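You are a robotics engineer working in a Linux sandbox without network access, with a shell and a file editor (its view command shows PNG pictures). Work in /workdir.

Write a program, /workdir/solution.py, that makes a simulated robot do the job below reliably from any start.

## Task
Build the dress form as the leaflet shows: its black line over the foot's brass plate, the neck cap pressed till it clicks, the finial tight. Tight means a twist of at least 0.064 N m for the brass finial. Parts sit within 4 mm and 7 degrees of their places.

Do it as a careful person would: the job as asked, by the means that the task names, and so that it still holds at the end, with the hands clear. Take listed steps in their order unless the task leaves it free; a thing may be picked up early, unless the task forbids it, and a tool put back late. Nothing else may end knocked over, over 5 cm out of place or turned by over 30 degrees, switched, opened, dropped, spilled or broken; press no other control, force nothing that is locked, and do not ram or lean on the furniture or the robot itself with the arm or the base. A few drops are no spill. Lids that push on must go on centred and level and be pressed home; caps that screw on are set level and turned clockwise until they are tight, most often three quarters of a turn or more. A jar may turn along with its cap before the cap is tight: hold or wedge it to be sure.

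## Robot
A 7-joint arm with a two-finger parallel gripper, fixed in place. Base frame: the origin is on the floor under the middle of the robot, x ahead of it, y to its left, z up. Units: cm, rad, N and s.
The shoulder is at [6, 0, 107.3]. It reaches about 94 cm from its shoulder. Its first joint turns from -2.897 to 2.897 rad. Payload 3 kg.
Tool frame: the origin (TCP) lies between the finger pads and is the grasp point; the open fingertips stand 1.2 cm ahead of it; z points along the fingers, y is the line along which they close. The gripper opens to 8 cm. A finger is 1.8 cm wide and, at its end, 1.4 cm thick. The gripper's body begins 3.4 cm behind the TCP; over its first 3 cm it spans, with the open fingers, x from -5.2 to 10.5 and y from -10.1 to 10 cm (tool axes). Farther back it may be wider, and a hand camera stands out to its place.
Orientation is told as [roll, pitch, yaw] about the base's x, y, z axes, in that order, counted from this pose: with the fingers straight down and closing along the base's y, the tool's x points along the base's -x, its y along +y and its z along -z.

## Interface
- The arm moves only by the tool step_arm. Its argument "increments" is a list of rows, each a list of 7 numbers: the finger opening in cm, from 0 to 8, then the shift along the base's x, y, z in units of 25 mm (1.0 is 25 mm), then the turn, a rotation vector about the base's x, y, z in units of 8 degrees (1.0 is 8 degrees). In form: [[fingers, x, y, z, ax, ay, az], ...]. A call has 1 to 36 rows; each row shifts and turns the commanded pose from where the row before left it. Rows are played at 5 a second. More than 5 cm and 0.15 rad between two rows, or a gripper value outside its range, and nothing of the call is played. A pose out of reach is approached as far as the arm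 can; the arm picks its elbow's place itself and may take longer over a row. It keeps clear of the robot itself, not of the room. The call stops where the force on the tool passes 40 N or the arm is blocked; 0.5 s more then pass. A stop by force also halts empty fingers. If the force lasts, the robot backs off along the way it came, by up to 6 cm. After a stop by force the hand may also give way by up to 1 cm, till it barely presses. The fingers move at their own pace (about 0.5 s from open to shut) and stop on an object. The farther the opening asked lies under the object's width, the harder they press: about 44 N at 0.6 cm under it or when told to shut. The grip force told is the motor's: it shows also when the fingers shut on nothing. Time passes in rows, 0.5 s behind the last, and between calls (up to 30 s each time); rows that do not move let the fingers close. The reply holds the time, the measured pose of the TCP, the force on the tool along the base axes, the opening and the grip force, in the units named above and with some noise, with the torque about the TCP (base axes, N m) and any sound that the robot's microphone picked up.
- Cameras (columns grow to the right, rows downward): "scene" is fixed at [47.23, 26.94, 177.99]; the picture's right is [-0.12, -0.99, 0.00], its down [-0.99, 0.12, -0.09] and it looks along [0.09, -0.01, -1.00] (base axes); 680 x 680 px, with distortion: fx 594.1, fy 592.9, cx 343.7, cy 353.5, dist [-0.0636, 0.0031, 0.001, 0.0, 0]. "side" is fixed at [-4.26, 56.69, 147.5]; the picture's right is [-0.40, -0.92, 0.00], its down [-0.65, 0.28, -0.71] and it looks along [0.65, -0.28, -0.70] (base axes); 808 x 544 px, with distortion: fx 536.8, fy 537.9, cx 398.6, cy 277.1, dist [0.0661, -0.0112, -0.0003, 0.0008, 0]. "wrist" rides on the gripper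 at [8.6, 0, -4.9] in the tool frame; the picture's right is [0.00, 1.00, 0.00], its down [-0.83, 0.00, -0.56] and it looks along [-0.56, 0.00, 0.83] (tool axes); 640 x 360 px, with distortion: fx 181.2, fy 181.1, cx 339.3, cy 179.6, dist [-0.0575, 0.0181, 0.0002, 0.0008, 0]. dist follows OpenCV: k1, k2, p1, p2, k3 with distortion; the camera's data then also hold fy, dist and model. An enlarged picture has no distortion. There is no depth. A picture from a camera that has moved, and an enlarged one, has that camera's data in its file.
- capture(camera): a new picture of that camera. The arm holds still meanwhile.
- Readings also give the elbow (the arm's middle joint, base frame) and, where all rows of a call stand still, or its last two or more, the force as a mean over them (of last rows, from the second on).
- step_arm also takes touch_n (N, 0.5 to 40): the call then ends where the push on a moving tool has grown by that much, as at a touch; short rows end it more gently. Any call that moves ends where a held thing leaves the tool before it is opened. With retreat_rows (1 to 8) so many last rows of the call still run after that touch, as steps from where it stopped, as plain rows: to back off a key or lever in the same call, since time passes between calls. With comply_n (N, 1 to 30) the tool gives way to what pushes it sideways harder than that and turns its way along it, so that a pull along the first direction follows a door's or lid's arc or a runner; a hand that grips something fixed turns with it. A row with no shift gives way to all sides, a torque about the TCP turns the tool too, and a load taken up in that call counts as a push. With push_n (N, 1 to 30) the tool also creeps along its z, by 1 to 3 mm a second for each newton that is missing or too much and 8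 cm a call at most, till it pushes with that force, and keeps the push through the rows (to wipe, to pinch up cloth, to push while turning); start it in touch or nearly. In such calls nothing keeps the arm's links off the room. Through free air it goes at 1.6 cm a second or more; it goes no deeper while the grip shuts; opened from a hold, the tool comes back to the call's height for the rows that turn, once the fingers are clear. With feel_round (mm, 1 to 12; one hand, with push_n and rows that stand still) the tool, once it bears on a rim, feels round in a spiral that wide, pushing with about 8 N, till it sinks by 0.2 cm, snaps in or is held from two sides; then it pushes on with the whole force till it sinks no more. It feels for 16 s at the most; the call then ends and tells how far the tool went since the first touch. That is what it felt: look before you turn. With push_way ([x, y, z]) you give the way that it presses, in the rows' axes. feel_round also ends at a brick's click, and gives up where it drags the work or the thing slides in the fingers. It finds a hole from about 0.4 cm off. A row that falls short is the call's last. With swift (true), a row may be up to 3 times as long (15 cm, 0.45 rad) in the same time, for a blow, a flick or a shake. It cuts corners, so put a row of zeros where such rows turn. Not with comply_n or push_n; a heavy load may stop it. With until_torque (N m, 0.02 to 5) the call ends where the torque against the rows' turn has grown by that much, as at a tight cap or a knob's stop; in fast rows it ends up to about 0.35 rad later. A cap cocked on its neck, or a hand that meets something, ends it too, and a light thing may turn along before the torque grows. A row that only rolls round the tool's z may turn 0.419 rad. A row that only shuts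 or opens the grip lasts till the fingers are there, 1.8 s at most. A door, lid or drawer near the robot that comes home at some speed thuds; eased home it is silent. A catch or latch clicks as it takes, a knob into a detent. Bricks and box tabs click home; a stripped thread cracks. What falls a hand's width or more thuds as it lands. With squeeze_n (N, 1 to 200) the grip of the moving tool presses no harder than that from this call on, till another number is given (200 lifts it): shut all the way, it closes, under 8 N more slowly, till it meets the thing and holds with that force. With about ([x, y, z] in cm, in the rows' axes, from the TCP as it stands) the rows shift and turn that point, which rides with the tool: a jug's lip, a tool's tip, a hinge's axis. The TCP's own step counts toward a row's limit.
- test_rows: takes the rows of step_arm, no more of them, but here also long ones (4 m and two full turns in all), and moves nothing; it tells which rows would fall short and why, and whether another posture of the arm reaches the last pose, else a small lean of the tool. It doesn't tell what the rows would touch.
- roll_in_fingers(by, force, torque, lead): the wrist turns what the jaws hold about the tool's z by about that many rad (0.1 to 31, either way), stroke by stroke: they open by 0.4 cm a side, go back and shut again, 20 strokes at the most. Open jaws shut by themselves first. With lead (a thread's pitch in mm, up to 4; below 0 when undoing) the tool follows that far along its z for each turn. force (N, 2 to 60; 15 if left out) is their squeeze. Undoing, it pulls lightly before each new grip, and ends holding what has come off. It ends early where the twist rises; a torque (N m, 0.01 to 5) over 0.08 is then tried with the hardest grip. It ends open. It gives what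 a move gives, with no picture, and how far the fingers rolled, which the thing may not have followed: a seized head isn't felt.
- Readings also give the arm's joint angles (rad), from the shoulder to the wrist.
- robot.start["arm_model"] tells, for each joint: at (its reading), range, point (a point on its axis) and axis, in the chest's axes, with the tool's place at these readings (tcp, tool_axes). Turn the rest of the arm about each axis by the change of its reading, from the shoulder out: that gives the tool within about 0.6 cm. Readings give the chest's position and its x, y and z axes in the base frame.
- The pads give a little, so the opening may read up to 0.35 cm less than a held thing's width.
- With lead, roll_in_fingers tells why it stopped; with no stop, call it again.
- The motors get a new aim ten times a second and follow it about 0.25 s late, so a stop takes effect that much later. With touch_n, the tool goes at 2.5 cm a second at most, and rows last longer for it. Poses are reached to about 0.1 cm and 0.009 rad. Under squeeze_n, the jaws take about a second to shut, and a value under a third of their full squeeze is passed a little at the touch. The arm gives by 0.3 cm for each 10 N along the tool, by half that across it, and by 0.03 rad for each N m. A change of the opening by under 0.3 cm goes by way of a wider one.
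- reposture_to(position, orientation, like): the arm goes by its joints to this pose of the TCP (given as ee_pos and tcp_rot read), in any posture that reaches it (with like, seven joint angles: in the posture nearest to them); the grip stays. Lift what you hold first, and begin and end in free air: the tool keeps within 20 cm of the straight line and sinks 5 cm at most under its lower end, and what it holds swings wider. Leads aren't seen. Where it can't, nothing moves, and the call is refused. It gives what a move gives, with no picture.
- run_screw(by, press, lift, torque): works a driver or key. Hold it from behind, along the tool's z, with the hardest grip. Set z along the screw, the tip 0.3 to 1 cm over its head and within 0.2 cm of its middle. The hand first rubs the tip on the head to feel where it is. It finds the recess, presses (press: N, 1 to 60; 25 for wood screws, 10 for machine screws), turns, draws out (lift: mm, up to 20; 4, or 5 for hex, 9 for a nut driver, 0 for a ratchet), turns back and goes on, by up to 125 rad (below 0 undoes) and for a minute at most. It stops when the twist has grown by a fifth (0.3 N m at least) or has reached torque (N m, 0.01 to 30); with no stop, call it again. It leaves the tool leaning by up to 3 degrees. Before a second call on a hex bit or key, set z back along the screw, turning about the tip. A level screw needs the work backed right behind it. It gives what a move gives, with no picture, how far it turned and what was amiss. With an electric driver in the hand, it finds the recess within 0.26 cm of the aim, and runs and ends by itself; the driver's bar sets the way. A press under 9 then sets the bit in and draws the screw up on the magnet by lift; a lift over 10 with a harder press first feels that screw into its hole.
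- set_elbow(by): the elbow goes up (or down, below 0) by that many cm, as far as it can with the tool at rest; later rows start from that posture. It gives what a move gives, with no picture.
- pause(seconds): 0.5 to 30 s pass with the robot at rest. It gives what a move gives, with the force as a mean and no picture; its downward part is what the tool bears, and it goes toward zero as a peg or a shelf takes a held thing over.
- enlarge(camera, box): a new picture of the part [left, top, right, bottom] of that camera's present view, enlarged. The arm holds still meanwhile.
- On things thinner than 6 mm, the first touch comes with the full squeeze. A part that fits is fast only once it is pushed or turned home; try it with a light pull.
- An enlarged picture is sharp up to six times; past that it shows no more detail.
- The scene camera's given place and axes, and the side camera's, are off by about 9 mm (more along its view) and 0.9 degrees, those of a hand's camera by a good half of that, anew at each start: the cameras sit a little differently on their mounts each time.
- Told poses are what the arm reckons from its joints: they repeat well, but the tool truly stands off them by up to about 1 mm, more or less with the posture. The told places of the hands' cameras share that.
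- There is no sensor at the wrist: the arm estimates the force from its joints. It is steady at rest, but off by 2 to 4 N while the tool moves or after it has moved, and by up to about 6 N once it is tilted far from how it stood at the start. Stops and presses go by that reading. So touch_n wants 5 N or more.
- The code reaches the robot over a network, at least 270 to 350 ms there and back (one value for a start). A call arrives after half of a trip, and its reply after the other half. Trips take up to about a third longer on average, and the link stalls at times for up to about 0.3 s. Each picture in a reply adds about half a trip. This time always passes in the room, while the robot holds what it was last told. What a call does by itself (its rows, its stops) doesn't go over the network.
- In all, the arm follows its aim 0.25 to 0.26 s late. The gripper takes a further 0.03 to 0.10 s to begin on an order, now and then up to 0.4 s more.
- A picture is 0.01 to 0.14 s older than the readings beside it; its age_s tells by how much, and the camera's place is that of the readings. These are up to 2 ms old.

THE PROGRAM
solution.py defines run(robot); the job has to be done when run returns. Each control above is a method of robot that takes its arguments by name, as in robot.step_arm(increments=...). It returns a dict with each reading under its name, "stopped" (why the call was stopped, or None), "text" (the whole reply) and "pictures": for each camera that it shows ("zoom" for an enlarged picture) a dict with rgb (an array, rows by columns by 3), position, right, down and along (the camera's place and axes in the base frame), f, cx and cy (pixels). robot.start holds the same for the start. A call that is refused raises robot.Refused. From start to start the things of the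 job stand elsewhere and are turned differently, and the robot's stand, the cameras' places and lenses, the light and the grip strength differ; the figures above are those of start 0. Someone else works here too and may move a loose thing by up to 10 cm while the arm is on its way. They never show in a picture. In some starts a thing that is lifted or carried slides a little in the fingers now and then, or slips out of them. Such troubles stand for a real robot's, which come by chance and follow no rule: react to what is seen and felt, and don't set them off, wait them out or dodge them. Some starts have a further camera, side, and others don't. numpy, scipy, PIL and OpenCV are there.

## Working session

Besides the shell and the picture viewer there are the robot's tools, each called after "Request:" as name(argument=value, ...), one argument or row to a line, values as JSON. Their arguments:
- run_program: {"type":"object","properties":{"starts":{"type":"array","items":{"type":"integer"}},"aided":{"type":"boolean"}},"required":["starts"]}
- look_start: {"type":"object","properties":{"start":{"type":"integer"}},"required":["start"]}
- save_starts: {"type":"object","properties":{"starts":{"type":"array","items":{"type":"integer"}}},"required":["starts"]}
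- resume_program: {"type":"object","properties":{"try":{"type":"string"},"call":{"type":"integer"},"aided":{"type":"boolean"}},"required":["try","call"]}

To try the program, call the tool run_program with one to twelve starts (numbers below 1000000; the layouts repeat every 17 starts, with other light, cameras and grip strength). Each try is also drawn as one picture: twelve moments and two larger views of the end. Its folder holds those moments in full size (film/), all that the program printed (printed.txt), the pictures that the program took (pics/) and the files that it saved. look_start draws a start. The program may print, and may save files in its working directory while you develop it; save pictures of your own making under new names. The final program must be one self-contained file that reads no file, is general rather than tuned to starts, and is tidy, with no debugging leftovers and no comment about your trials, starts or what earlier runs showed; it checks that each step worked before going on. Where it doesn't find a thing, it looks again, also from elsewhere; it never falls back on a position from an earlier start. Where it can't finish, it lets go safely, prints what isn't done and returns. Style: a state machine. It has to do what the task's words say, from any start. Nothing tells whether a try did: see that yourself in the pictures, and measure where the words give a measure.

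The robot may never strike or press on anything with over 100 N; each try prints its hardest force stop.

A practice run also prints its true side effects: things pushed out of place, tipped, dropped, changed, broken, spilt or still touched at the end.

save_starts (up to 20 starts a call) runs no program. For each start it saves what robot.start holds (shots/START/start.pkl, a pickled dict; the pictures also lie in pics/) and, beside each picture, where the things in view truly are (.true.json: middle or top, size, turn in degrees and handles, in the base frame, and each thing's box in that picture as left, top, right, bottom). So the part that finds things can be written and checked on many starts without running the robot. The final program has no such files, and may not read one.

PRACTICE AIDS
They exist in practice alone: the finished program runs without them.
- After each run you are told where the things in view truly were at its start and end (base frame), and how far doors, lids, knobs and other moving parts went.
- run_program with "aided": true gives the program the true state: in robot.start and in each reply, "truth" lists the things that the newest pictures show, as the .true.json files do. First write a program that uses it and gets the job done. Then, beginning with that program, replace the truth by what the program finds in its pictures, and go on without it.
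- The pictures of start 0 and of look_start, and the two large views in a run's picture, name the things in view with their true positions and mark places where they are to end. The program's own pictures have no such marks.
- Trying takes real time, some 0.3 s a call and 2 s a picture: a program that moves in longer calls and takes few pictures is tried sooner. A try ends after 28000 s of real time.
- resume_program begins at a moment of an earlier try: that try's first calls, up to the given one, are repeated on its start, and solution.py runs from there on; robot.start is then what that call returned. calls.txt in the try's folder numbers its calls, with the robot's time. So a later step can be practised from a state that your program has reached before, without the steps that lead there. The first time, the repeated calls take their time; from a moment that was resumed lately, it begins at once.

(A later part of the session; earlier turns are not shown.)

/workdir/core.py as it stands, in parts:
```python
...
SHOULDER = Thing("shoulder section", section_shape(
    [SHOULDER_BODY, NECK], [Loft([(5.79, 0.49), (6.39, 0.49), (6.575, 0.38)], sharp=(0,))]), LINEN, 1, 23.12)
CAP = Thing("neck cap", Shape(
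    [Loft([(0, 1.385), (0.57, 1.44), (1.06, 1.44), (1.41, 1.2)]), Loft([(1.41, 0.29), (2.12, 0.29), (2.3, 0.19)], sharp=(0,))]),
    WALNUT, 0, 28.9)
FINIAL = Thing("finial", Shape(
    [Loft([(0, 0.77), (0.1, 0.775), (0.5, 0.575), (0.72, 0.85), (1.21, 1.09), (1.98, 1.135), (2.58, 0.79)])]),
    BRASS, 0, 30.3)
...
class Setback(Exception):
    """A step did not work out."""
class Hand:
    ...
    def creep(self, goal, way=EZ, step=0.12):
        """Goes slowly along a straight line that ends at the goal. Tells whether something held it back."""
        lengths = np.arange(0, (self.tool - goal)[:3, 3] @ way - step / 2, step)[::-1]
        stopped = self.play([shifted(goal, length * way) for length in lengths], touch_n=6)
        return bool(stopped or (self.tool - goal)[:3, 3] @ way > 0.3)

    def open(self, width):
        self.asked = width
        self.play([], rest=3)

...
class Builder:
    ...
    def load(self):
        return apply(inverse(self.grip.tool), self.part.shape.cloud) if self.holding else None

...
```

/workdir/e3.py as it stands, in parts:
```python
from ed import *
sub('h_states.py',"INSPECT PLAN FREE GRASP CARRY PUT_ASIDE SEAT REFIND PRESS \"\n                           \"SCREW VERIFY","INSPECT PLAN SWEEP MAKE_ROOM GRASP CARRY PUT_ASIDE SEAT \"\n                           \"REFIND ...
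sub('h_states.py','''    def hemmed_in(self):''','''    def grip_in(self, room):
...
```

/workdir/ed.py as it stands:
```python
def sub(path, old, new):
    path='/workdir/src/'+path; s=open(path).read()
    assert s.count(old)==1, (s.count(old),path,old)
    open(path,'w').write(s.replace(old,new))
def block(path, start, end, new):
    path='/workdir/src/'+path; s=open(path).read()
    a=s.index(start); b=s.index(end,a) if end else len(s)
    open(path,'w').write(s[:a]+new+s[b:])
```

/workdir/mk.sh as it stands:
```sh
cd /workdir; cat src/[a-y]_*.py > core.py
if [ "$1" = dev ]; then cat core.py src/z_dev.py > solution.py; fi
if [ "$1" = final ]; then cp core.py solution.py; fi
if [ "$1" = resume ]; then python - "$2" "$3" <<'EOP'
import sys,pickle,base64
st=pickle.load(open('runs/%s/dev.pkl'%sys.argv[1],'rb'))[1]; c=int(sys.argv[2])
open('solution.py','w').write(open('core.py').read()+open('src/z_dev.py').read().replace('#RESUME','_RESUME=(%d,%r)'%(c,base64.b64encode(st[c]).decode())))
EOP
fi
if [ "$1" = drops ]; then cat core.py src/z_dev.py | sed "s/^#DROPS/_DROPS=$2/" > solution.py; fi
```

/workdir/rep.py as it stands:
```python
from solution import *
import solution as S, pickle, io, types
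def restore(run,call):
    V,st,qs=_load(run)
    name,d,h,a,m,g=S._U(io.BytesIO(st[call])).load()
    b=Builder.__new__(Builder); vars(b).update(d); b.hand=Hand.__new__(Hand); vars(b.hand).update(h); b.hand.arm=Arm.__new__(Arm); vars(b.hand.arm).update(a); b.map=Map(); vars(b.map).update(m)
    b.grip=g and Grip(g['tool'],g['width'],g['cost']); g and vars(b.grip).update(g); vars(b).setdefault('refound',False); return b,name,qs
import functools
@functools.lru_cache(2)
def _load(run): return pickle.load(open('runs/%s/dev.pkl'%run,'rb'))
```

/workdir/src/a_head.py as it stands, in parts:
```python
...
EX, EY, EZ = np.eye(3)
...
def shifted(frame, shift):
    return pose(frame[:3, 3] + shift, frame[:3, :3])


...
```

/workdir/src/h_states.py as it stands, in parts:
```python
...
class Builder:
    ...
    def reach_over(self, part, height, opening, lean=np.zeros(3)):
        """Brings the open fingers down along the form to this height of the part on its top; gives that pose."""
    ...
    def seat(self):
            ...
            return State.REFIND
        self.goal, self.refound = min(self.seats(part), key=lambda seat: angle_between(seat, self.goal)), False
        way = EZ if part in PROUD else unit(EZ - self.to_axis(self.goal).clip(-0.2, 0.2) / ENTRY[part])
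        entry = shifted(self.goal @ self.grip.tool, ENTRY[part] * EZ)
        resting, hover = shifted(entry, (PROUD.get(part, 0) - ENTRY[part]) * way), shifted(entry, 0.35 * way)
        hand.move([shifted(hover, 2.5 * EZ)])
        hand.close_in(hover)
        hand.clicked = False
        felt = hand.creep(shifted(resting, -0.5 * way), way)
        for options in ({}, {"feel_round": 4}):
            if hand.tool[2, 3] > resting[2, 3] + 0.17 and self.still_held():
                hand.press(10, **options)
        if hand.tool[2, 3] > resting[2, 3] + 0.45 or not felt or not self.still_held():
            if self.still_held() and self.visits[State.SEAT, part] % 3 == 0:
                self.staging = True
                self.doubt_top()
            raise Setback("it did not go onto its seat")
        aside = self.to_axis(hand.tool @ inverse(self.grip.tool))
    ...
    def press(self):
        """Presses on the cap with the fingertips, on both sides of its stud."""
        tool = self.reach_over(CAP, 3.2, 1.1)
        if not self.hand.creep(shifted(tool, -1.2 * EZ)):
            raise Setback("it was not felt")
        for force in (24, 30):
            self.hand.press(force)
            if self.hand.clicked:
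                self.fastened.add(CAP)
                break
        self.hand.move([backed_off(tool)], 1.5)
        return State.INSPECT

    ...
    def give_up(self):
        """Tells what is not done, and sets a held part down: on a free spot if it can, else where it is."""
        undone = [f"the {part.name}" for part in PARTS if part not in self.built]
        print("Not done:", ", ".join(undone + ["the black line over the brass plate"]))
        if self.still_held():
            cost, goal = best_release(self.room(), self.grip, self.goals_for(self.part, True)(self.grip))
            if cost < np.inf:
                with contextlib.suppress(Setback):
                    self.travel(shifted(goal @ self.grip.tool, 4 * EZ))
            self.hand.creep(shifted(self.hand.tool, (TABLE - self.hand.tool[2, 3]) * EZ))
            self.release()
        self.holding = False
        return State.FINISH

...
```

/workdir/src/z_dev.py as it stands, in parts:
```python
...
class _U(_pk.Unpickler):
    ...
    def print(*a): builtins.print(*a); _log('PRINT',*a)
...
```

```bash
cd /workdir && cat > t38.py <<'E'
from rep import *
import glob,re,sys
np.set_printoptions(precision=2,suppress=True,linewidth=200)
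for f in sorted(glob.glob('runs/%s*/log.txt'%sys.argv[1])):
    run=f[5:-8]; L=open(f).read().split('\n'); st=''; snap=[]; zs=[]
    for l in L:
        if l.startswith('== '): st=l.split()[5]
        if 'heard: snap' in l: snap.append((st,re.search(r'\{.*?\}',l).group(0)))
    try:
        V,S_,qs=pickle.load(open('runs/%s/dev.pkl'%run,'rb'))
        for c in sorted(S_):
            b,name,_=restore(run,c)
            if (name=='PRESS' or name in('INSPECT','GRASP') and b.part is FINIAL and CAP in b.built) and CAP in b.map and SHOULDER in b.map: zs.append('%s %.2f'%(name[0],b.map[CAP][2,3]-b.map[SHOULDER][2,3]-5.79))
        print(run,snap,zs[:2])
    except Exception as e: print(run,'err',e)
E
python t38.py 029; python t38.py 031; grep -rn -i "snap\|click" start0/*.* 2>/dev/null | head -5
```

```text
029_start312 [] []
029_start313 [('PRESS', "{'touch_n': 6}")] ['P 0.17', 'I 0.17']
029_start314 [('PRESS', "{'touch_n': 6}")] ['P 0.17', 'I 0.15']
029_start315 [('PRESS', "{'touch_n': 6}")] ['P 0.18', 'I 0.18']
029_start316 [('PRESS', "{'touch_n': 6}")] ['P 0.15', 'I 0.13']
029_start317 [('PRESS', "{'touch_n': 6}")] ['P 0.17', 'I 0.19']
029_start318 [('PRESS', "{'touch_n': 6}")] ['P 0.11', 'I 0.12']
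029_start319 [('PRESS', "{'push_n': 24}")] ['P 0.16', 'I 0.07']
029_start320 [('PRESS', "{'touch_n': 6}")] ['P 0.11', 'I 0.17']
029_start321 [('PRESS', "{'touch_n': 6}")] ['P 0.17', 'I 0.15']
029_start322 [('PRESS', "{'touch_n': 6}")] ['P 0.16', 'I 0.16']
029_start323 [('PRESS', "{'push_n': 24}")] ['P 0.19', 'I 0.08']
031_start400 [('PRESS', "{'push_n': 24}")] ['P 0.14', 'I 0.02']
031_start401 [('PRESS', "{'touch_n': 6}")] ['P 0.11', 'I 0.13']
031_start402 [('PRESS', "{'touch_n': 6}")] ['P 0.11', 'I 0.08']
031_start403 [('PRESS', "{'touch_n': 6}")] ['P 0.15', 'I 0.17']
031_start404 [('PRESS', "{'touch_n': 6}")] ['P 0.13', 'I 0.13']
031_start405 [('SEAT', '{}')] ['P 0.22', 'I 0.17']
031_start406 [('SEAT', '{}')] ['P 0.17', 'I 0.18']
031_start407 [('PRESS', "{'touch_n': 6}")] ['P 0.15', 'I 0.19']
031_start408 [('PRESS', "{'touch_n': 6}")] ['P 0.15', 'I 0.19']
031_start409 [('SEAT', '{}')] ['P 0.16', 'I 0.17']
031_start410 [('PRESS', "{'touch_n': 6}")] ['P 0.13', 'I 0.14']
031_start411 [('PRESS', "{'push_n': 24}")] ['P 0.14', 'I -0.01']
```

```bash
cd /workdir && python - <<'E'
from ed import *
sub('h_states.py','''        """Presses on the cap with the fingertips, on both sides of its stud."""
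        tool = self.reach_over(CAP, 3.2, 1.1)
        if not self.hand.creep(shifted(tool, -1.2 * EZ)):
            raise Setback("it was not felt")
''','''        """Presses the cap home in one firm push, with the fingertips on both sides of its stud."""
        tool = self.reach_over(CAP, 2.9, 1.1)
''')
sub('h_states.py','''        felt = hand.creep(shifted(resting, -0.5 * way), way)
''','''        felt = hand.creep(shifted(resting, -0.5 * way), way, 0.06 if part is CAP else 0.12)
''')
sub('h_states.py','''["the black line over the brass plate"]''','''["the check of the black line over the brass plate"]''')
E
sh mk.sh dev; python -c "import solution"; sed -n '/def press(self):/,/def screw/p' src/h_states.py
```

```text
    def press(self):
        """Presses the cap home in one firm push, with the fingertips on both sides of its stud."""
        tool = self.reach_over(CAP, 2.9, 1.1)
        for force in (24, 30):
            self.hand.press(force)
            if self.hand.clicked:
                self.fastened.add(CAP)
                break
        self.hand.move([backed_off(tool)], 1.5)
        return State.INSPECT

    def screw(self):
```

```bash
cd /workdir && python - <<'E'
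from ed import *
sub('h_states.py','''            self.hand.press(force)
            if self.hand.clicked:
''','''            self.hand.press(force)
            if self.hand.tool[2, 3] < tool[2, 3] - 1.2:
                raise Setback("it was not felt")
            if self.hand.clicked:
''')
E
sh mk.sh dev; python -c "import solution"
```

```text
(no output)
```

Request:
run_program(
  starts=[412,413,414,415,416,417,418,419,420,421,422,423],
)

```text
start 412: the program ran to its end; ended at 1101 s after 480 calls; force stops 0; side effects: none; picture: runs/032_start412/film.png
truly, at the start (base frame, cm): dress form foot middle [30.2, 52.9, 75.2], turned -65.0 degrees; pin cushion middle [12.5, 56.5, 75.7], turned 152.0 degrees; turned post middle [11.9, 63.8, 79.6], turned -46.0 degrees; oval plate middle [-5.6, 54.5, 75.4], turned -51.0 degrees; hip section middle [52.4, 28.3, 78.2], turned 60.0 degrees; waist section middle [2.2, 61.2, 78.1], turned 50.0 degrees; bust section middle [47.7, 16.0, 77.9], turned 178.0 degrees; shoulder section middle [15.8, 83.7, 77.8], turned 178.0 degrees; neck cap middle [58.9, 47.1, 75.1], turned -14.0 degrees; brass finial middle [26.0, 38.6, 75.4], turned 167.0 degrees; dress form parts board middle [46.0, 29.8, 74.4], turned -46.0 degrees
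truly, at the end (base frame, cm): dress form foot middle [30.2, 52.9, 75.2], turned -65.0 degrees; pin cushion middle [30.3, 53.0, 77.3], turned 103.0 degrees; turned post middle [30.2, 53.0, 79.5], turned -63.0 degrees; oval plate middle [30.2, 53.0, 84.0], turned -62.0 degrees; hip section middle [30.3, 53.1, 86.9], turned -64.0 degrees; waist section middle [30.2, 53.0, 91.6], turned -62.0 degrees; bust section middle [29.8, 52.8, 96.0], turned -61.0 degrees; shoulder section middle [30.0, 52.9, 100.4], turned -62.0 degrees; neck cap middle [30.1, 53.0, 104.0], turned 67.0 degrees; brass finial middle [30.1, 53.0, 105.7], turned 151.0 degrees
hip section, inspect: it is not where it was thought to be
The dress form is built.
real 1468 s, clock 1100, calls 480

start 413: the program ran to its end; ended at 1014 s after 455 calls; force stops 0; side effects: none; picture: runs/032_start413/film.png
truly, at the start (base frame, cm): dress form foot middle [51.1, 41.1, 75.2], turned 160.0 degrees; pin cushion middle [42.6, 26.7, 74.9], turned 156.0 degrees; turned post middle [33.0, 48.6, 79.6], turned -45.0 degrees; oval plate middle [25.3, 31.7, 75.9], turned 129.0 degrees; hip section middle [82.9, 20.0, 78.1], turned 2.0 degrees; waist section middle [7.2, 52.9, 78.0], turned 63.0 degrees; bust section middle [55.7, 17.8, 77.9], turned 161.0 degrees; shoulder section middle [35.4, 64.9, 78.1], turned 145.0 degrees; neck cap middle [58.4, -3.9, 75.1], turned 64.0 degrees; brass finial middle [35.5, 23.8, 75.4], turned -73.0 degrees; dress form parts board middle [27.4, 54.2, 75.2], turned -45.0 degrees
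truly, at the end (base frame, cm): dress form foot middle [51.1, 41.1, 75.2], turned 160.0 degrees; pin cushion middle [51.1, 41.0, 77.3], turned 16.0 degrees; turned post middle [51.1, 41.1, 79.5], turned 161.0 degrees; oval plate middle [51.1, 41.1, 84.0], turned -19.0 degrees; hip section middle [51.0, 41.0, 86.9], turned 159.0 degrees; waist section middle [51.1, 41.1, 91.6], turned 160.0 degrees; bust section middle [51.2, 41.6, 96.0], turned 160.0 degrees; shoulder section middle [51.1, 41.3, 100.4], turned 160.0 degrees; neck cap middle [51.1, 41.2, 104.0], turned 73.0 degrees; brass finial middle [51.1, 41.2, 105.7], turned -34.0 degrees
bust section, grasp: the fingers did not shut on it rightly
bust section, inspect: it is not where it was thought to be
The dress form is built.
real 1371 s, clock 1014, calls 455

start 414: the program ran to its end; ended at 947 s after 417 calls; force stops 0; side effects: none; picture: runs/032_start414/film.png
truly, at the start (base frame, cm): dress form foot middle [58.5, 36.3, 75.2], turned 59.0 degrees; pin cushion middle [40.7, 59.7, 75.7], turned 1.0 degrees; turned post middle [43.6, 45.0, 79.6], turned -45.0 degrees; oval plate middle [34.7, 34.0, 76.2], turned 165.0 degrees; hip section middle [58.5, 5.8, 77.8], turned -36.0 degrees; waist section middle [48.5, 52.9, 78.1], turned 56.0 degrees; bust section middle [45.4, 19.8, 77.1], turned 11.0 degrees; shoulder section middle [42.2, 70.6, 77.7], turned -43.0 degrees; neck cap middle [84.8, 4.1, 75.9], turned 155.0 degrees; brass finial middle [74.8, 31.9, 76.2], turned -123.0 degrees
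truly, at the end (base frame, cm): dress form foot middle [58.5, 36.3, 75.2], turned 59.0 degrees; pin cushion middle [58.5, 36.4, 77.3], turned 89.0 degrees; turned post middle [58.5, 36.3, 79.5], turned -118.0 degrees; oval plate middle [58.5, 36.3, 84.0], turned 59.0 degrees; hip section middle [58.3, 36.4, 86.9], turned 61.0 degrees; waist section middle [58.5, 36.3, 91.6], turned 60.0 degrees; bust section middle [58.9, 36.1, 96.0], turned 59.0 degrees; shoulder section middle [58.7, 36.3, 100.4], turned 58.0 degrees; neck cap middle [58.6, 36.3, 104.0], turned 35.0 degrees; brass finial middle [58.6, 36.3, 105.7], turned -115.0 degrees
The dress form is built.
real 1262 s, clock 947, calls 417

start 415: the program ran to its end; ended at 941 s after 422 calls; force stops 0; side effects: none; picture: runs/032_start415/film.png
truly, at the start (base frame, cm): dress form foot middle [63.1, 30.3, 75.2], turned 158.0 degrees; pin cushion middle [37.5, 24.9, 74.9], turned 14.0 degrees; turned post middle [47.2, 41.5, 79.6], turned -45.0 degrees; oval plate middle [23.8, 49.6, 76.2], turned 28.0 degrees; hip section middle [82.7, 17.9, 78.2], turned -3.0 degrees; waist section middle [55.8, 43.7, 78.1], turned 139.0 degrees; bust section middle [79.0, 1.3, 77.9], turned -70.0 degrees; shoulder section middle [34.4, 41.3, 78.1], turned -168.0 degrees; neck cap middle [56.0, 15.3, 75.1], turned -58.0 degrees; brass finial middle [66.8, 1.8, 76.2], turned -135.0 degrees; dress form parts board middle [41.5, 47.2, 75.2], turned -45.0 degrees
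truly, at the end (base frame, cm): dress form foot middle [63.1, 30.3, 75.2], turned 158.0 degrees; pin cushion middle [63.1, 30.3, 77.3], turned -175.0 degrees; turned post middle [63.1, 30.3, 79.5], turned 156.0 degrees; oval plate middle [63.1, 30.3, 84.0], turned 155.0 degrees; hip section middle [63.0, 30.1, 86.9], turned 153.0 degrees; waist section middle [63.1, 30.3, 91.6], turned 154.0 degrees; bust section middle [63.2, 30.7, 96.0], turned 155.0 degrees; shoulder section middle [63.1, 30.5, 100.4], turned 157.0 degrees; neck cap middle [63.1, 30.3, 104.0], turned -126.0 degrees; brass finial middle [63.1, 30.4, 105.7], turned -23.0 degrees
The dress form is built.
real 1247 s, clock 941, calls 422

start 416: the program ran to its end; ended at 931 s after 418 calls; force stops 0; side effects: none; picture: runs/032_start416/film.png
truly, at the start (base frame, cm): dress form foot middle [41.2, 40.7, 75.2], turned -36.0 degrees; pin cushion middle [27.6, 60.7, 75.7], turned -102.0 degrees; turned post middle [36.6, 59.2, 79.6], turned -45.0 degrees; oval plate middle [10.9, 63.4, 76.2], turned 174.0 degrees; hip section middle [81.8, 18.8, 78.0], turned -123.0 degrees; waist section middle [22.2, 70.0, 78.1], turned 83.0 degrees; bust section middle [61.3, 24.4, 77.9], turned 83.0 degrees; shoulder section middle [43.9, 67.5, 78.1], turned 131.0 degrees; neck cap middle [55.3, 52.5, 75.1], turned 39.0 degrees; brass finial middle [70.5, 40.0, 76.2], turned -1.0 degrees; dress form parts board middle [67.0, 25.0, 74.4], turned -36.0 degrees
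truly, at the end (base frame, cm): dress form foot middle [41.2, 40.8, 75.2], turned -36.0 degrees; pin cushion middle [41.2, 40.8, 77.3], turned -168.0 degrees; turned post middle [41.2, 40.8, 79.5], turned 146.0 degrees; oval plate middle [41.2, 40.8, 84.0], turned -36.0 degrees; hip section middle [41.3, 40.9, 86.9], turned -37.0 degrees; waist section middle [41.2, 40.8, 91.6], turned -36.0 degrees; bust section middle [40.9, 40.5, 96.0], turned -35.0 degrees; shoulder section middle [41.1, 40.7, 100.4], turned -34.0 degrees; neck cap middle [41.2, 40.8, 104.0], turned 35.0 degrees; brass finial middle [41.2, 40.8, 105.7], turned 24.0 degrees
The dress form is built.
real 1304 s, clock 931, calls 418

start 417: the program ran to its end; ended at 1160 s after 512 calls; force stops 0; side effects: none; picture: runs/032_start417/film.png
truly, at the start (base frame, cm): dress form foot middle [50.8, 26.7, 75.2], turned 55.0 degrees; pin cushion middle [53.0, 50.9, 75.7], turned -59.0 degrees; turned post middle [43.2, 45.3, 79.6], turned -47.0 degrees; oval plate middle [33.9, 51.1, 76.2], turned 121.0 degrees; hip section middle [87.2, 12.3, 78.2], turned 99.0 degrees; waist section middle [29.2, 64.7, 77.9], turned 105.0 degrees; bust section middle [65.6, 21.6, 77.9], turned -46.0 degrees; shoulder section middle [18.8, 50.2, 78.1], turned -80.0 degrees; neck cap middle [64.5, -2.0, 75.7], turned -160.0 degrees; brass finial middle [76.4, -3.2, 76.2], turned -31.0 degrees
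truly, at the end (base frame, cm): dress form foot middle [50.8, 26.7, 75.2], turned 55.0 degrees; pin cushion middle [50.8, 26.6, 77.3], turned -79.0 degrees; turned post middle [50.8, 26.7, 79.5], turned 55.0 degrees; oval plate middle [50.8, 26.7, 84.0], turned 55.0 degrees; hip section middle [50.6, 26.8, 86.9], turned 53.0 degrees; waist section middle [50.7, 26.8, 91.6], turned 53.0 degrees; bust section middle [51.1, 26.5, 96.0], turned 55.0 degrees; shoulder section middle [50.9, 26.6, 100.4], turned 55.0 degrees; neck cap middle [50.8, 26.7, 104.0], turned 160.0 degrees; brass finial middle [50.8, 26.7, 105.7], turned -141.0 degrees
pin cushion, grasp: it is no longer where it was measured
pin cushion, inspect: it is not where it was thought to be
The dress form is built.
real 1443 s, clock 1160, calls 512

start 418: the program ran to its end; ended at 1070 s after 492 calls; force stops 0; side effects: none; picture: runs/032_start418/film.png
truly, at the start (base frame, cm): dress form foot middle [50.5, 40.8, 75.2], turned -72.0 degrees; pin cushion middle [16.4, 64.5, 75.6], turned 102.0 degrees; turned post middle [33.0, 48.6, 79.6], turned -45.0 degrees; oval plate middle [39.4, 69.3, 75.4], turned 146.0 degrees; hip section middle [79.3, 17.6, 78.2], turned -51.0 degrees; waist section middle [25.1, 40.9, 78.1], turned -96.0 degrees; bust section middle [43.3, 23.8, 77.1], turned -136.0 degrees; shoulder section middle [25.4, 72.0, 78.1], turned 69.0 degrees; neck cap middle [60.8, 0.4, 75.9], turned -91.0 degrees; brass finial middle [63.2, 28.5, 76.2], turned -6.0 degrees; dress form leaflet middle [64.5, 55.1, 87.3], turned -46.0 degrees; dress form parts board middle [27.4, 54.2, 75.2], turned -45.0 degrees; dress form parts board middle [65.5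, 15.2, 74.4], turned -46.0 degrees
truly, at the end (base frame, cm): dress form foot middle [50.5, 40.8, 75.2], turned -72.0 degrees; pin cushion middle [50.4, 40.9, 77.3], turned -23.0 degrees; turned post middle [50.5, 40.8, 79.5], turned -71.0 degrees; oval plate middle [50.5, 40.8, 84.0], turned -72.0 degrees; hip section middle [50.7, 40.8, 86.9], turned -75.0 degrees; waist section middle [50.5, 40.8, 91.6], turned -73.0 degrees; bust section middle [50.1, 40.7, 96.0], turned -73.0 degrees; shoulder section middle [50.3, 40.8, 100.4], turned -72.0 degrees; neck cap middle [50.4, 40.9, 104.0], turned -57.0 degrees; brass finial middle [50.4, 40.9, 105.7], turned -98.0 degrees
finial, grasp: it is no longer where it was measured
finial, inspect: it is not where it was thought to be
pin cushion, seat: the arm was stopped: stopped in row 2: the held thing left the tool; the commanded pose is now the measured one
pin cushion, carry: it has left the fingers
The dress form is built.
real 1391 s, clock 1070, calls 492

start 419: the program ran to its end; ended at 968 s after 425 calls; force stops 0; side effects: none; picture: runs/032_start419/film.png
truly, at the start (base frame, cm): dress form foot middle [57.7, 28.1, 75.2], turned 155.0 degrees; pin cushion middle [44.5, 59.0, 75.7], turned -44.0 degrees; turned post middle [47.2, 41.5, 79.6], turned -45.0 degrees; oval plate middle [27.8, 47.6, 76.2], turned 158.0 degrees; hip section middle [74.8, 19.8, 78.2], turned 99.0 degrees; waist section middle [34.6, 62.2, 77.9], turned -110.0 degrees; bust section middle [45.9, 18.5, 77.1], turned 132.0 degrees; shoulder section middle [51.3, 49.4, 78.1], turned -21.0 degrees; neck cap middle [73.3, 8.6, 75.9], turned 23.0 degrees; brass finial middle [56.3, 8.7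, 75.4], turned 31.0 degrees; dress form parts board middle [41.5, 47.2, 75.2], turned -45.0 degrees
truly, at the end (base frame, cm): dress form foot middle [57.7, 28.1, 75.2], turned 155.0 degrees; pin cushion middle [57.8, 28.1, 77.3], turned 52.0 degrees; turned post middle [57.7, 28.1, 79.5], turned 152.0 degrees; oval plate middle [57.7, 28.1, 84.0], turned 154.0 degrees; hip section middle [57.6, 27.9, 86.9], turned 152.0 degrees; waist section middle [57.7, 28.1, 91.6], turned 152.0 degrees; bust section middle [57.9, 28.5, 96.0], turned 154.0 degrees; shoulder section middle [57.8, 28.2, 100.4], turned 154.0 degrees; neck cap middle [57.7, 28.1, 104.0], turned 17.0 degrees; brass finial middle [57.7, 28.1, 105.7], turned 80.0 degrees
bust section, carry: the arm was stopped: stopped in row 12: the held thing left the tool; the commanded pose is now the measured one
The dress form is built.
real 1301 s, clock 968, calls 425

start 420: the program ran to its end; ended at 1274 s after 556 calls; force stops 0; side effects: none; picture: runs/032_start420/film.png
truly, at the start (base frame, cm): dress form foot middle [58.3, 29.3, 75.2], turned -85.0 degrees; pin cushion middle [53.5, 3.8, 75.3], turned -158.0 degrees; turned post middle [43.6, 38.0, 79.6], turned -45.0 degrees; oval plate middle [24.1, 32.6, 75.9], turned 160.0 degrees; hip section middle [82.6, -1.6, 78.2], turned -18.0 degrees; waist section middle [32.0, 38.4, 78.1], turned -50.0 degrees; bust section middle [74.7, 20.3, 77.9], turned 147.0 degrees; shoulder section middle [50.7, 59.8, 77.3], turned -162.0 degrees; neck cap middle [42.2, 19.1, 75.1], turned -64.0 degrees; brass finial middle [50.4, 12.9, 75.4], turned -122.0 degrees; dress form parts board middle [73.8, 5.7, 74.4], turned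 -51.0 degrees
truly, at the end (base frame, cm): dress form foot middle [58.3, 29.3, 75.2], turned -85.0 degrees; pin cushion middle [58.3, 29.3, 77.3], turned -146.0 degrees; turned post middle [58.3, 29.3, 79.5], turned -84.0 degrees; oval plate middle [58.3, 29.3, 84.0], turned 97.0 degrees; hip section middle [58.5, 29.3, 86.9], turned -85.0 degrees; waist section middle [58.3, 29.2, 91.6], turned -85.0 degrees; bust section middle [57.9, 29.2, 96.0], turned -84.0 degrees; shoulder section middle [58.2, 29.1, 100.4], turned -85.0 degrees; neck cap middle [58.3, 29.2, 104.0], turned -106.0 degrees; brass finial middle [58.3, 29.2, 105.7], turned 138.0 degrees
neck cap, carry: the arm was stopped: stopped in row 15: the held thing left the tool; the commanded pose is now the measured one
The dress form is built.
real 1565 s, clock 1273, calls 556

start 421: the program ran to its end; ended at 1173 s after 524 calls; force stops 4, the hardest at 40 N; side effects: none; picture: runs/032_start421/film.png
truly, at the start (base frame, cm): dress form foot middle [39.8, 22.4, 75.2], turned 173.0 degrees; pin cushion middle [22.9, 28.9, 75.4], turned -153.0 degrees; turned post middle [33.0, 41.5, 79.6], turned -45.0 degrees; oval plate middle [10.4, 51.4, 76.2], turned 53.0 degrees; hip section middle [63.0, 23.4, 78.2], turned 49.0 degrees; waist section middle [31.0, 51.1, 78.1], turned 169.0 degrees; bust section middle [47.4, 36.0, 77.1], turned 123.0 degrees; shoulder section middle [38.3, 63.8, 77.3], turned -151.0 degrees; neck cap middle [75.9, 11.1, 75.9], turned 84.0 degrees; brass finial middle [89.0, 12.3, 75.4], turned 160.0 degrees; dress form parts board middle [64.3, 8.9, 74.4], turned -39.0 degrees
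truly, at the end (base frame, cm): dress form foot middle [39.8, 22.4, 75.2], turned 173.0 degrees; pin cushion middle [39.8, 22.4, 77.3], turned -162.0 degrees; turned post middle [39.7, 22.3, 79.5], turned 172.0 degrees; oval plate middle [39.8, 22.3, 84.0], turned 172.0 degrees; hip section middle [39.7, 22.1, 86.9], turned 171.0 degrees; waist section middle [39.7, 22.2, 91.6], turned 170.0 degrees; bust section middle [39.7, 22.7, 96.0], turned 172.0 degrees; shoulder section middle [39.7, 22.4, 100.4], turned 173.0 degrees; neck cap middle [39.6, 22.3, 104.0], turned -27.0 degrees; brass finial middle [39.6, 22.3, 105.7], turned 37.0 degrees
post, grasp: the fingers did not shut on it rightly
oval plate, carry: the arm was stopped: stopped in row 8: the held thing left the tool; the commanded pose is now the measured one
bust section, grasp: the fingers did not shut on it rightly
The dress form is built.
real 1451 s, clock 1173, calls 524

start 422: the program ran to its end; ended at 1034 s after 476 calls; force stops 0; side effects: none; picture: runs/032_start422/film.png
truly, at the start (base frame, cm): dress form foot middle [59.6, 41.0, 75.2], turned -112.0 degrees; pin cushion middle [34.0, 45.9, 75.7], turned -154.0 degrees; turned post middle [43.8, 52.0, 79.6], turned -39.0 degrees; oval plate middle [48.5, 33.2, 75.4], turned -34.0 degrees; hip section middle [64.2, 9.2, 78.1], turned -143.0 degrees; waist section middle [37.8, 75.1, 78.1], turned -30.0 degrees; bust section middle [69.5, 30.3, 77.9], turned 137.0 degrees; shoulder section middle [44.8, 64.4, 78.1], turned -144.0 degrees; neck cap middle [77.5, 10.4, 75.9], turned -77.0 degrees; brass finial middle [49.8, 22.5, 75.4], turned 31.0 degrees; dress form parts board middle [37.6, 57.1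, 75.2], turned -39.0 degrees; dress form leaflet middle [75.4, 58.5, 87.3], turned -45.0 degrees
truly, at the end (base frame, cm): dress form foot middle [59.6, 41.0, 75.2], turned -112.0 degrees; pin cushion middle [59.6, 41.0, 77.3], turned 94.0 degrees; turned post middle [59.6, 41.0, 79.5], turned 68.0 degrees; oval plate middle [59.6, 41.0, 84.0], turned -112.0 degrees; hip section middle [59.8, 40.9, 86.9], turned -110.0 degrees; waist section middle [59.6, 41.0, 91.6], turned -112.0 degrees; bust section middle [59.2, 41.2, 96.0], turned -112.0 degrees; shoulder section middle [59.4, 41.1, 100.4], turned -112.0 degrees; neck cap middle [59.6, 41.1, 104.0], turned 158.0 degrees; brass finial middle [59.6, 41.1, 105.7], turned -86.0 degrees
bust section, inspect: it is not where it was thought to be
shoulder section, carry: the arm was stopped: stopped in row 12: the held thing left the tool; the commanded pose is now the measured one
The dress form is built.
real 1384 s, clock 1034, calls 476

start 423: the program ran to its end; ended at 936 s after 415 calls; force stops 0; side effects: none; picture: runs/032_start423/film.png
truly, at the start (base frame, cm): dress form foot middle [45.2, 36.4, 75.2], turned -127.0 degrees; pin cushion middle [37.9, 25.6, 74.9], turned 42.0 degrees; turned post middle [36.9, 51.9, 79.6], turned -47.0 degrees; oval plate middle [16.7, 62.2, 76.2], turned 46.0 degrees; hip section middle [63.0, 2.9, 78.0], turned -114.0 degrees; waist section middle [25.5, 43.9, 78.1], turned -121.0 degrees; bust section middle [70.9, 31.5, 77.9], turned 170.0 degrees; shoulder section middle [30.9, 63.7, 78.1], turned -12.0 degrees; neck cap middle [57.1, 42.0, 75.1], turned 40.0 degrees; brass finial middle [43.0, 21.2, 75.4], turned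 177.0 degrees; dress form parts board middle [68.5, 20.6, 74.4], turned -44.0 degrees
truly, at the end (base frame, cm): dress form foot middle [45.2, 36.4, 75.2], turned -127.0 degrees; pin cushion middle [45.2, 36.4, 77.3], turned 94.0 degrees; turned post middle [45.2, 36.4, 79.5], turned -126.0 degrees; oval plate middle [45.2, 36.4, 84.0], turned 54.0 degrees; hip section middle [45.4, 36.2, 86.9], turned -128.0 degrees; waist section middle [45.2, 36.3, 91.6], turned -128.0 degrees; bust section middle [44.9, 36.5, 96.0], turned -126.0 degrees; shoulder section middle [45.1, 36.4, 100.4], turned -128.0 degrees; neck cap middle [45.2, 36.3, 104.0], turned 138.0 degrees; brass finial middle [45.2, 36.3, 105.7], turned -11.0 degrees
The dress form is built.
real 1271 s, clock 936, calls 415
```

```bash
cd /workdir && grep -n -B9 -A9 "did not shut" runs/032_start421/log.txt | cut -c1-330; echo; grep -n -B9 -A12 "did not shut" runs/032_start413/log.txt | cut -c1-300; grep -n "passe\|40 N\|blocked" runs/032_start421/log.txt | cut -c1-330
```

```text
42-== #90 t=176 real 241 INSPECT post  j3 -0.10 dq 0.11 
43-   recognise post 0.77 [0.77] moved [ 0.23 -0.13  0.02]  cpu 0.2
44-   recognise post 0.75 [0.83 0.66] moved [-0.04  0.08 -0.02]  cpu 0.4
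45-== #94 t=184 real 251 PLAN post  j3 0.07 dq 0.07 
46-== #94 t=184 real 251 GRASP post  j3 0.07 dq 0.07 grip pitch 0 cost 0.0
47-   fit grasp post [0.79] moved [-0.06 -0.05 -0.01] -0.4 
48-     #98 step_arm {'touch_n': 6} [33.05, 41.54, 83.74] F [0.0, -0.5, 1.3] open 3.0 
49-   creep from [-0.02  0.02  3.04] to [-0.01 -0.01 -0.06] turn [ 0.05  0.15 -0.3 ]
50-     #99 step_arm {'squeeze_n': 40} [33.07, 41.56, 83.78] F [0.7, -0.1, 1.1] open 1.64 
51:PRINT post, grasp: the fingers did not shut on it rightly
52-== #99 t=197 real 261 RECOVER post  j3 0.01 dq 0.02 
53-== #101 t=200 real 263 CHOOSE post  j3 0.02 dq 0.02 
54-== #101 t=200 real 263 INSPECT post  j3 0.02 dq 0.02 
55-   recognise post 0.81 [0.81] moved [-0.01 -0.09 -0.02]  cpu 0.2
56-   recognise post 0.77 [0.85 0.7 ] moved [-0.04  0.05  0.08]  cpu 0.4
57-== #105 t=207 real 273 PLAN post  j3 0.06 dq 0.06 
58-== #105 t=207 real 273 GRASP post  j3 0.06 dq 0.06 grip pitch -0 cost 0.0
59-   fit grasp post [0.79] moved [ 0.08 -0.01 -0.01] 0.4 
60-     #110 step_arm {'touch_n': 6} [33.22, 41.52, 83.82] F [-0.3, -0.4, 1.7] open 2.96 
--
169-   rightway 1.55 
170-   recognise bust section 0.60 [0.69 0.59 0.51] moved [ 0.   -0.04 -0.06]  cpu 10.6
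171-   rightway 1.39 
172-== #301 t=591 real 730 PLAN bust section  j3 0.16 dq 0.16 
173-== #301 t=591 real 731 GRASP bust section  j3 0.16 dq 0.16 grip pitch 0 cost 0.0
174-   fit grasp bust section [0.75] moved [ 0.01  0.01 -0.01] -0.8 
175-     #306 step_arm {'touch_n': 6} [47.16, 35.78, 79.43] F [0.0, -0.9, 4.3] open 3.7 stops so far: 3, the hardest at 40 N
176-   creep from [0.03 0.   3.04] to [0.01 0.01 0.14] turn [-0.03  0.05 -0.07]
177-     #307 step_arm {'squeeze_n': 40} [47.17, 35.79, 79.43] F [-0.9, -1.0, 4.3] open 1.97 stops so far: 4, the hardest at 40 N | stopped in row 1: the force on the tool passed its limit at 40 N (the readings are from after the stop); the commanded pose is now the measured one
178:PRINT bust section, grasp: the fingers did not shut on it rightly
179-== #307 t=613 real 747 RECOVER bust section  j3 0.02 dq 0.03 
180-== #309 t=616 real 750 CHOOSE bust section  j3 0.04 dq 0.04 
181-== #309 t=616 real 750 INSPECT bust section  j3 0.04 dq 0.04 
182-   recognise bust section 0.68 [0.68] moved [ 0.05  0.09 -0.07]  cpu 0.3
183-   rightway 1.49 
184-   recognise bust section 0.68 [0.68 0.67] moved [ 0.01 -0.04  0.05]  cpu 8.0
185-   rightway 2.56 
186-== #314 t=626 real 769 PLAN bust section  j3 0.14 dq 0.14 
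187-== #314 t=626 real 769 GRASP bust section  j3 0.14 dq 0.14 grip pitch 12 cost 1.3

133-   rightway 1.58 
134-   recognise bust section 0.71 [0.76 0.66] moved [ 0.03  0.01 -0.02]  cpu 0.4
135-   rightway 1.82 
136-== #214 t=427 real 572 PLAN bust section  j3 -0.15 dq 0.14 
137-== #214 t=427 real 572 GRASP bust section  j3 -0.15 dq 0.14 grip pitch -0 cost 0.0
138-   fit grasp bust section [0.76] moved [0.03 0.   0.  ] -0.1 
139-     #218 step_arm {'touch_n': 6} [55.61, 17.44, 80.41] F [-0.6, -0.5, 2.3] open 3.71 
140-   creep from [-0.04 -0.07  3.03] to [0.03 0.01 0.01] turn [-0.08 -0.05 -0.04]
141-     #219 step_arm {'squeeze_n': 40} [55.61, 17.44, 80.4] F [-0.2, -0.1, 2.6] open 0.0 
142:PRINT bust section, grasp: the fingers did not shut on it rightly
143-== #219 t=437 real 581 RECOVER bust section  j3 0.05 dq 0.06 
144-== #221 t=441 real 583 CHOOSE bust section  j3 0.07 dq 0.07 
145-== #221 t=441 real 583 INSPECT bust section  j3 0.07 dq 0.07 
146-   recognise bust section 0.32 [0.32] moved [2.87 2.76 1.99]  cpu 5.2
147-   recognise bust section 0.11 [0.18 0.04] moved [3.43 1.19 1.03]  cpu 7.6
148-PRINT bust section, inspect: it is not where it was thought to be
149-== #231 t=461 real 614 RECOVER bust section  j3 -0.01 dq 0.00 
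150-== #233 t=472 real 620 CHOOSE bust section  j3 0.02 dq 0.02 
151-== #233 t=472 real 620 SEEK bust section  j3 0.02 dq 0.02 
152-   located bust section [60.62 25.56 74.69] tilt 1 
153-== #248 t=484 real 647 INSPECT bust section  j3 -0.02 dq 0.03 
154-   recognise bust section 0.72 [0.72] moved [ 0.01 -0.06  0.19]  cpu 0.2
62:     #111 step_arm {'squeeze_n': 40} [33.26, 41.59, 83.98] F [1.0, 0.1, 3.6] open 0.84 stops so far: 1, the hardest at 40 N | stopped in row 1: the force on the tool passed its limit at 40 N (the readings are from after the stop); the commanded pose is now the measured one
68:     #123 step_arm {'touch_n': 6} [39.98, 22.4, 85.37] F [0.6, 1.1, 0.3] open 0.82 stops so far: 1, the hardest at 40 N | stopped in row 22: the force on the tool changed by as much as was asked; the commanded pose now lies on the row's line, as far along as the tool got
70:     #124 step_arm {'push_n': 10} [39.95, 22.39, 84.12] F [1.2, 1.0, -0.8] open 0.82 stops so far: 1, the hardest at 40 N
71:     #125 step_arm {'push_n': 10, 'feel_round': 4} [39.89, 22.25, 83.85] F [-1.5, 2.2, 7.2] open 0.82 the tool went since the first touch: [-0.08, -0.15, 0.0] | stops so far: 1, the hardest at 40 N
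82:     #144 step_arm {'touch_n': 6} [10.34, 51.57, 76.8] F [-1.2, 1.0, 2.1] open 3.78 stops so far: 1, the hardest at 40 N
84:     #145 step_arm {'squeeze_n': 40} [10.35, 51.6, 76.82] F [-0.5, 0.7, -0.1] open 1.57 stops so far: 2, the hardest at 40 N | stopped in row 2: the force on the tool passed its limit at 40 N (the readings are from after the stop); the commanded pose is now the measured one
87:     #148 step_arm {} [18.1, 49.17, 87.06] F [2.2, -0.8, 0.0] open 0.0 stops so far: 2, the hardest at 40 N | stopped in row 8: the held thing left the tool; the commanded pose is now the measured one
103:     #201 step_arm {'touch_n': 6} [9.08, 53.53, 76.53] F [-0.2, -0.7, 3.3] open 3.78 stops so far: 2, the hardest at 40 N
105:     #202 step_arm {'squeeze_n': 40} [9.04, 53.58, 76.56] F [0.2, 0.0, 2.6] open 1.57 stops so far: 3, the hardest at 40 N | stopped in row 1: the force on the tool passed its limit at 40 N (the readings are from after the stop); the commanded pose is now the measured one
111:     #219 step_arm {'touch_n': 6} [39.89, 22.45, 85.11] F [0.2, 0.5, 0.9] open 1.55 stops so far: 3, the hardest at 40 N | stopped in row 20: the force on the tool changed by as much as was asked; the commanded pose now lies on the row's line, as far along as the tool got
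125:     #240 step_arm {'touch_n': 6} [63.37, 23.11, 80.82] F [-0.2, -0.5, 0.9] open 3.8 stops so far: 3, the hardest at 40 N
127:     #241 step_arm {'squeeze_n': 40} [63.34, 23.18, 80.9] F [-0.7, 0.3, 3.9] open 1.55 stops so far: 3, the hardest at 40 N
133:     #252 step_arm {'touch_n': 6} [39.97, 22.38, 89.54] F [0.1, 1.0, 2.5] open 1.55 stops so far: 3, the hardest at 40 N | stopped in row 22: the force on the tool changed by as much as was asked; the commanded pose now lies on the row's line, as far along as the tool got
149:     #269 step_arm {'touch_n': 6} [31.28, 51.06, 80.66] F [-1.0, -0.3, 0.8] open 3.8 stops so far: 3, the hardest at 40 N | stopped in row 12: the force on the tool changed by as much as was asked; the commanded pose now lies on the row's line, as far along as the tool got
151:     #270 step_arm {'squeeze_n': 40} [31.28, 51.06, 80.66] F [-0.4, -0.3, 0.5] open 1.55 stops so far: 3, the hardest at 40 N
157:     #285 step_arm {'touch_n': 6} [39.92, 22.53, 94.13] F [0.7, -0.3, 0.5] open 1.55 stops so far: 3, the hardest at 40 N | stopped in row 23: the force on the tool changed by as much as was asked; the commanded pose now lies on the row's line, as far along as the tool got
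175:     #306 step_arm {'touch_n': 6} [47.16, 35.78, 79.43] F [0.0, -0.9, 4.3] open 3.7 stops so far: 3, the hardest at 40 N
177:     #307 step_arm {'squeeze_n': 40} [47.17, 35.79, 79.43] F [-0.9, -1.0, 4.3] open 1.97 stops so far: 4, the hardest at 40 N | stopped in row 1: the force on the tool passed its limit at 40 N (the readings are from after the stop); the commanded pose is now the measured one
189:     #321 step_arm {'touch_n': 6} [47.2, 35.73, 79.58] F [0.7, 1.3, 2.3] open 4.49 stops so far: 4, the hardest at 40 N
191:     #322 step_arm {'squeeze_n': 40} [47.2, 35.7, 79.65] F [0.6, 1.6, 5.1] open 2.33 stops so far: 4, the hardest at 40 N
197:     #333 step_arm {'touch_n': 6} [39.92, 22.48, 98.54] F [0.1, 0.1, 1.7] open 2.33 stops so far: 4, the hardest at 40 N | stopped in row 24: the force on the tool changed by as much as was asked; the commanded pose now lies on the row's line, as far along as the tool got
213:     #351 step_arm {'touch_n': 6} [38.48, 63.63, 78.98] F [0.4, 1.5, 1.6] open 4.81 stops so far: 4, the hardest at 40 N
215:     #352 step_arm {'squeeze_n': 40} [38.49, 63.6, 79.07] F [0.8, 0.9, 1.0] open 2.69 stops so far: 4, the hardest at 40 N
221:     #365 step_arm {'touch_n': 6} [39.98, 22.33, 102.1] F [-0.1, 1.1, 0.4] open 2.69 stops so far: 4, the hardest at 40 N | stopped in row 24: the force on the tool changed by as much as was asked; the commanded pose now lies on the row's line, as far along as the tool got
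235:     #388 step_arm {'touch_n': 6} [75.98, 11.15, 76.25] F [-1.6, 1.1, 2.1] open 5.08 stops so far: 4, the hardest at 40 N
237:     #389 step_arm {'squeeze_n': 40} [75.97, 11.14, 76.25] F [-1.0, 1.2, 4.0] open 2.73 stops so far: 4, the hardest at 40 N
243:     #402 step_arm {'touch_n': 6} [40.03, 22.57, 104.96] F [1.0, 1.0, 0.8] open 2.73 stops so far: 4, the hardest at 40 N | stopped in row 11: the force on the tool changed by as much as was asked; the commanded pose now lies on the row's line, as far along as the tool got
245:     #403 step_arm {'push_n': 10} [40.08, 22.54, 104.22] F [1.6, 0.4, 8.4] open 2.73 heard: snap | stops so far: 4, the hardest at 40 N
250:     #417 step_arm {'push_n': 24} [40.23, 22.6, 105.47] F [-2.0, 0.6, 22.4] open 1.13 stops so far: 4, the hardest at 40 N
261:     #442 step_arm {'touch_n': 6} [89.23, 12.27, 75.82] F [-1.2, 0.2, 0.6] open 4.45 stops so far: 4, the hardest at 40 N
263:     #443 step_arm {'squeeze_n': 40} [89.23, 12.3, 75.81] F [-1.3, 0.1, 0.6] open 2.16 stops so far: 4, the hardest at 40 N
269:     #454 step_arm {'touch_n': 6} [39.91, 22.46, 106.65] F [-0.2, 1.8, 3.1] open 2.16 stops so far: 4, the hardest at 40 N | stopped in row 9: the force on the tool changed by as much as was asked; the commanded pose now lies on the row's line, as far along as the tool got
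275:     #468 roll_in_fingers {'by': 8, 'force': 15, 'torque': 0.1, 'lead': 1.0} [39.94, 22.57, 106.42] F [0.6, 0.7, 0.5] open 3.61 stops so far: 4, the hardest at 40 N | fingers rolled: 7.994 | strokes: 4
276:     #470 roll_in_fingers {'by': 8, 'force': 15, 'torque': 0.1, 'lead': 1.0} [40.04, 22.56, 106.34] F [-0.6, 1.4, 0.5] open 3.51 stops so far: 4, the hardest at 40 N | fingers rolled: 7.994 | strokes: 4
277:     #472 roll_in_fingers {'by': 8, 'force': 15, 'torque': 0.1, 'lead': 1.0} [39.97, 22.67, 106.27] F [1.3, 0.3, 1.3] open 3.51 stops so far: 4, the hardest at 40 N | fingers rolled: 7.994 | strokes: 4
278:     #474 roll_in_fingers {'by': 8, 'force': 15, 'torque': 0.1, 'lead': 1.0} [40.08, 22.48, 106.19] F [0.9, 1.2, 0.1] open 3.53 stops so far: 4, the hardest at 40 N | fingers rolled: 7.994 | strokes: 4
279:     #476 roll_in_fingers {'by': 8, 'force': 15, 'torque': 0.1, 'lead': 1.0} [39.99, 22.6, 106.09] F [1.2, 0.2, -0.5] open 3.51 stops so far: 4, the hardest at 40 N | fingers rolled: 5.393 | strokes: 4 | stopped: the twist at the wrist rose to the torque asked for
291:     #501 step_arm {'squeeze_n': 40} [40.29, 22.6, 104.2] F [-0.3, 0.3, 0.3] open 2.75 stops so far: 4, the hardest at 40 N
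```

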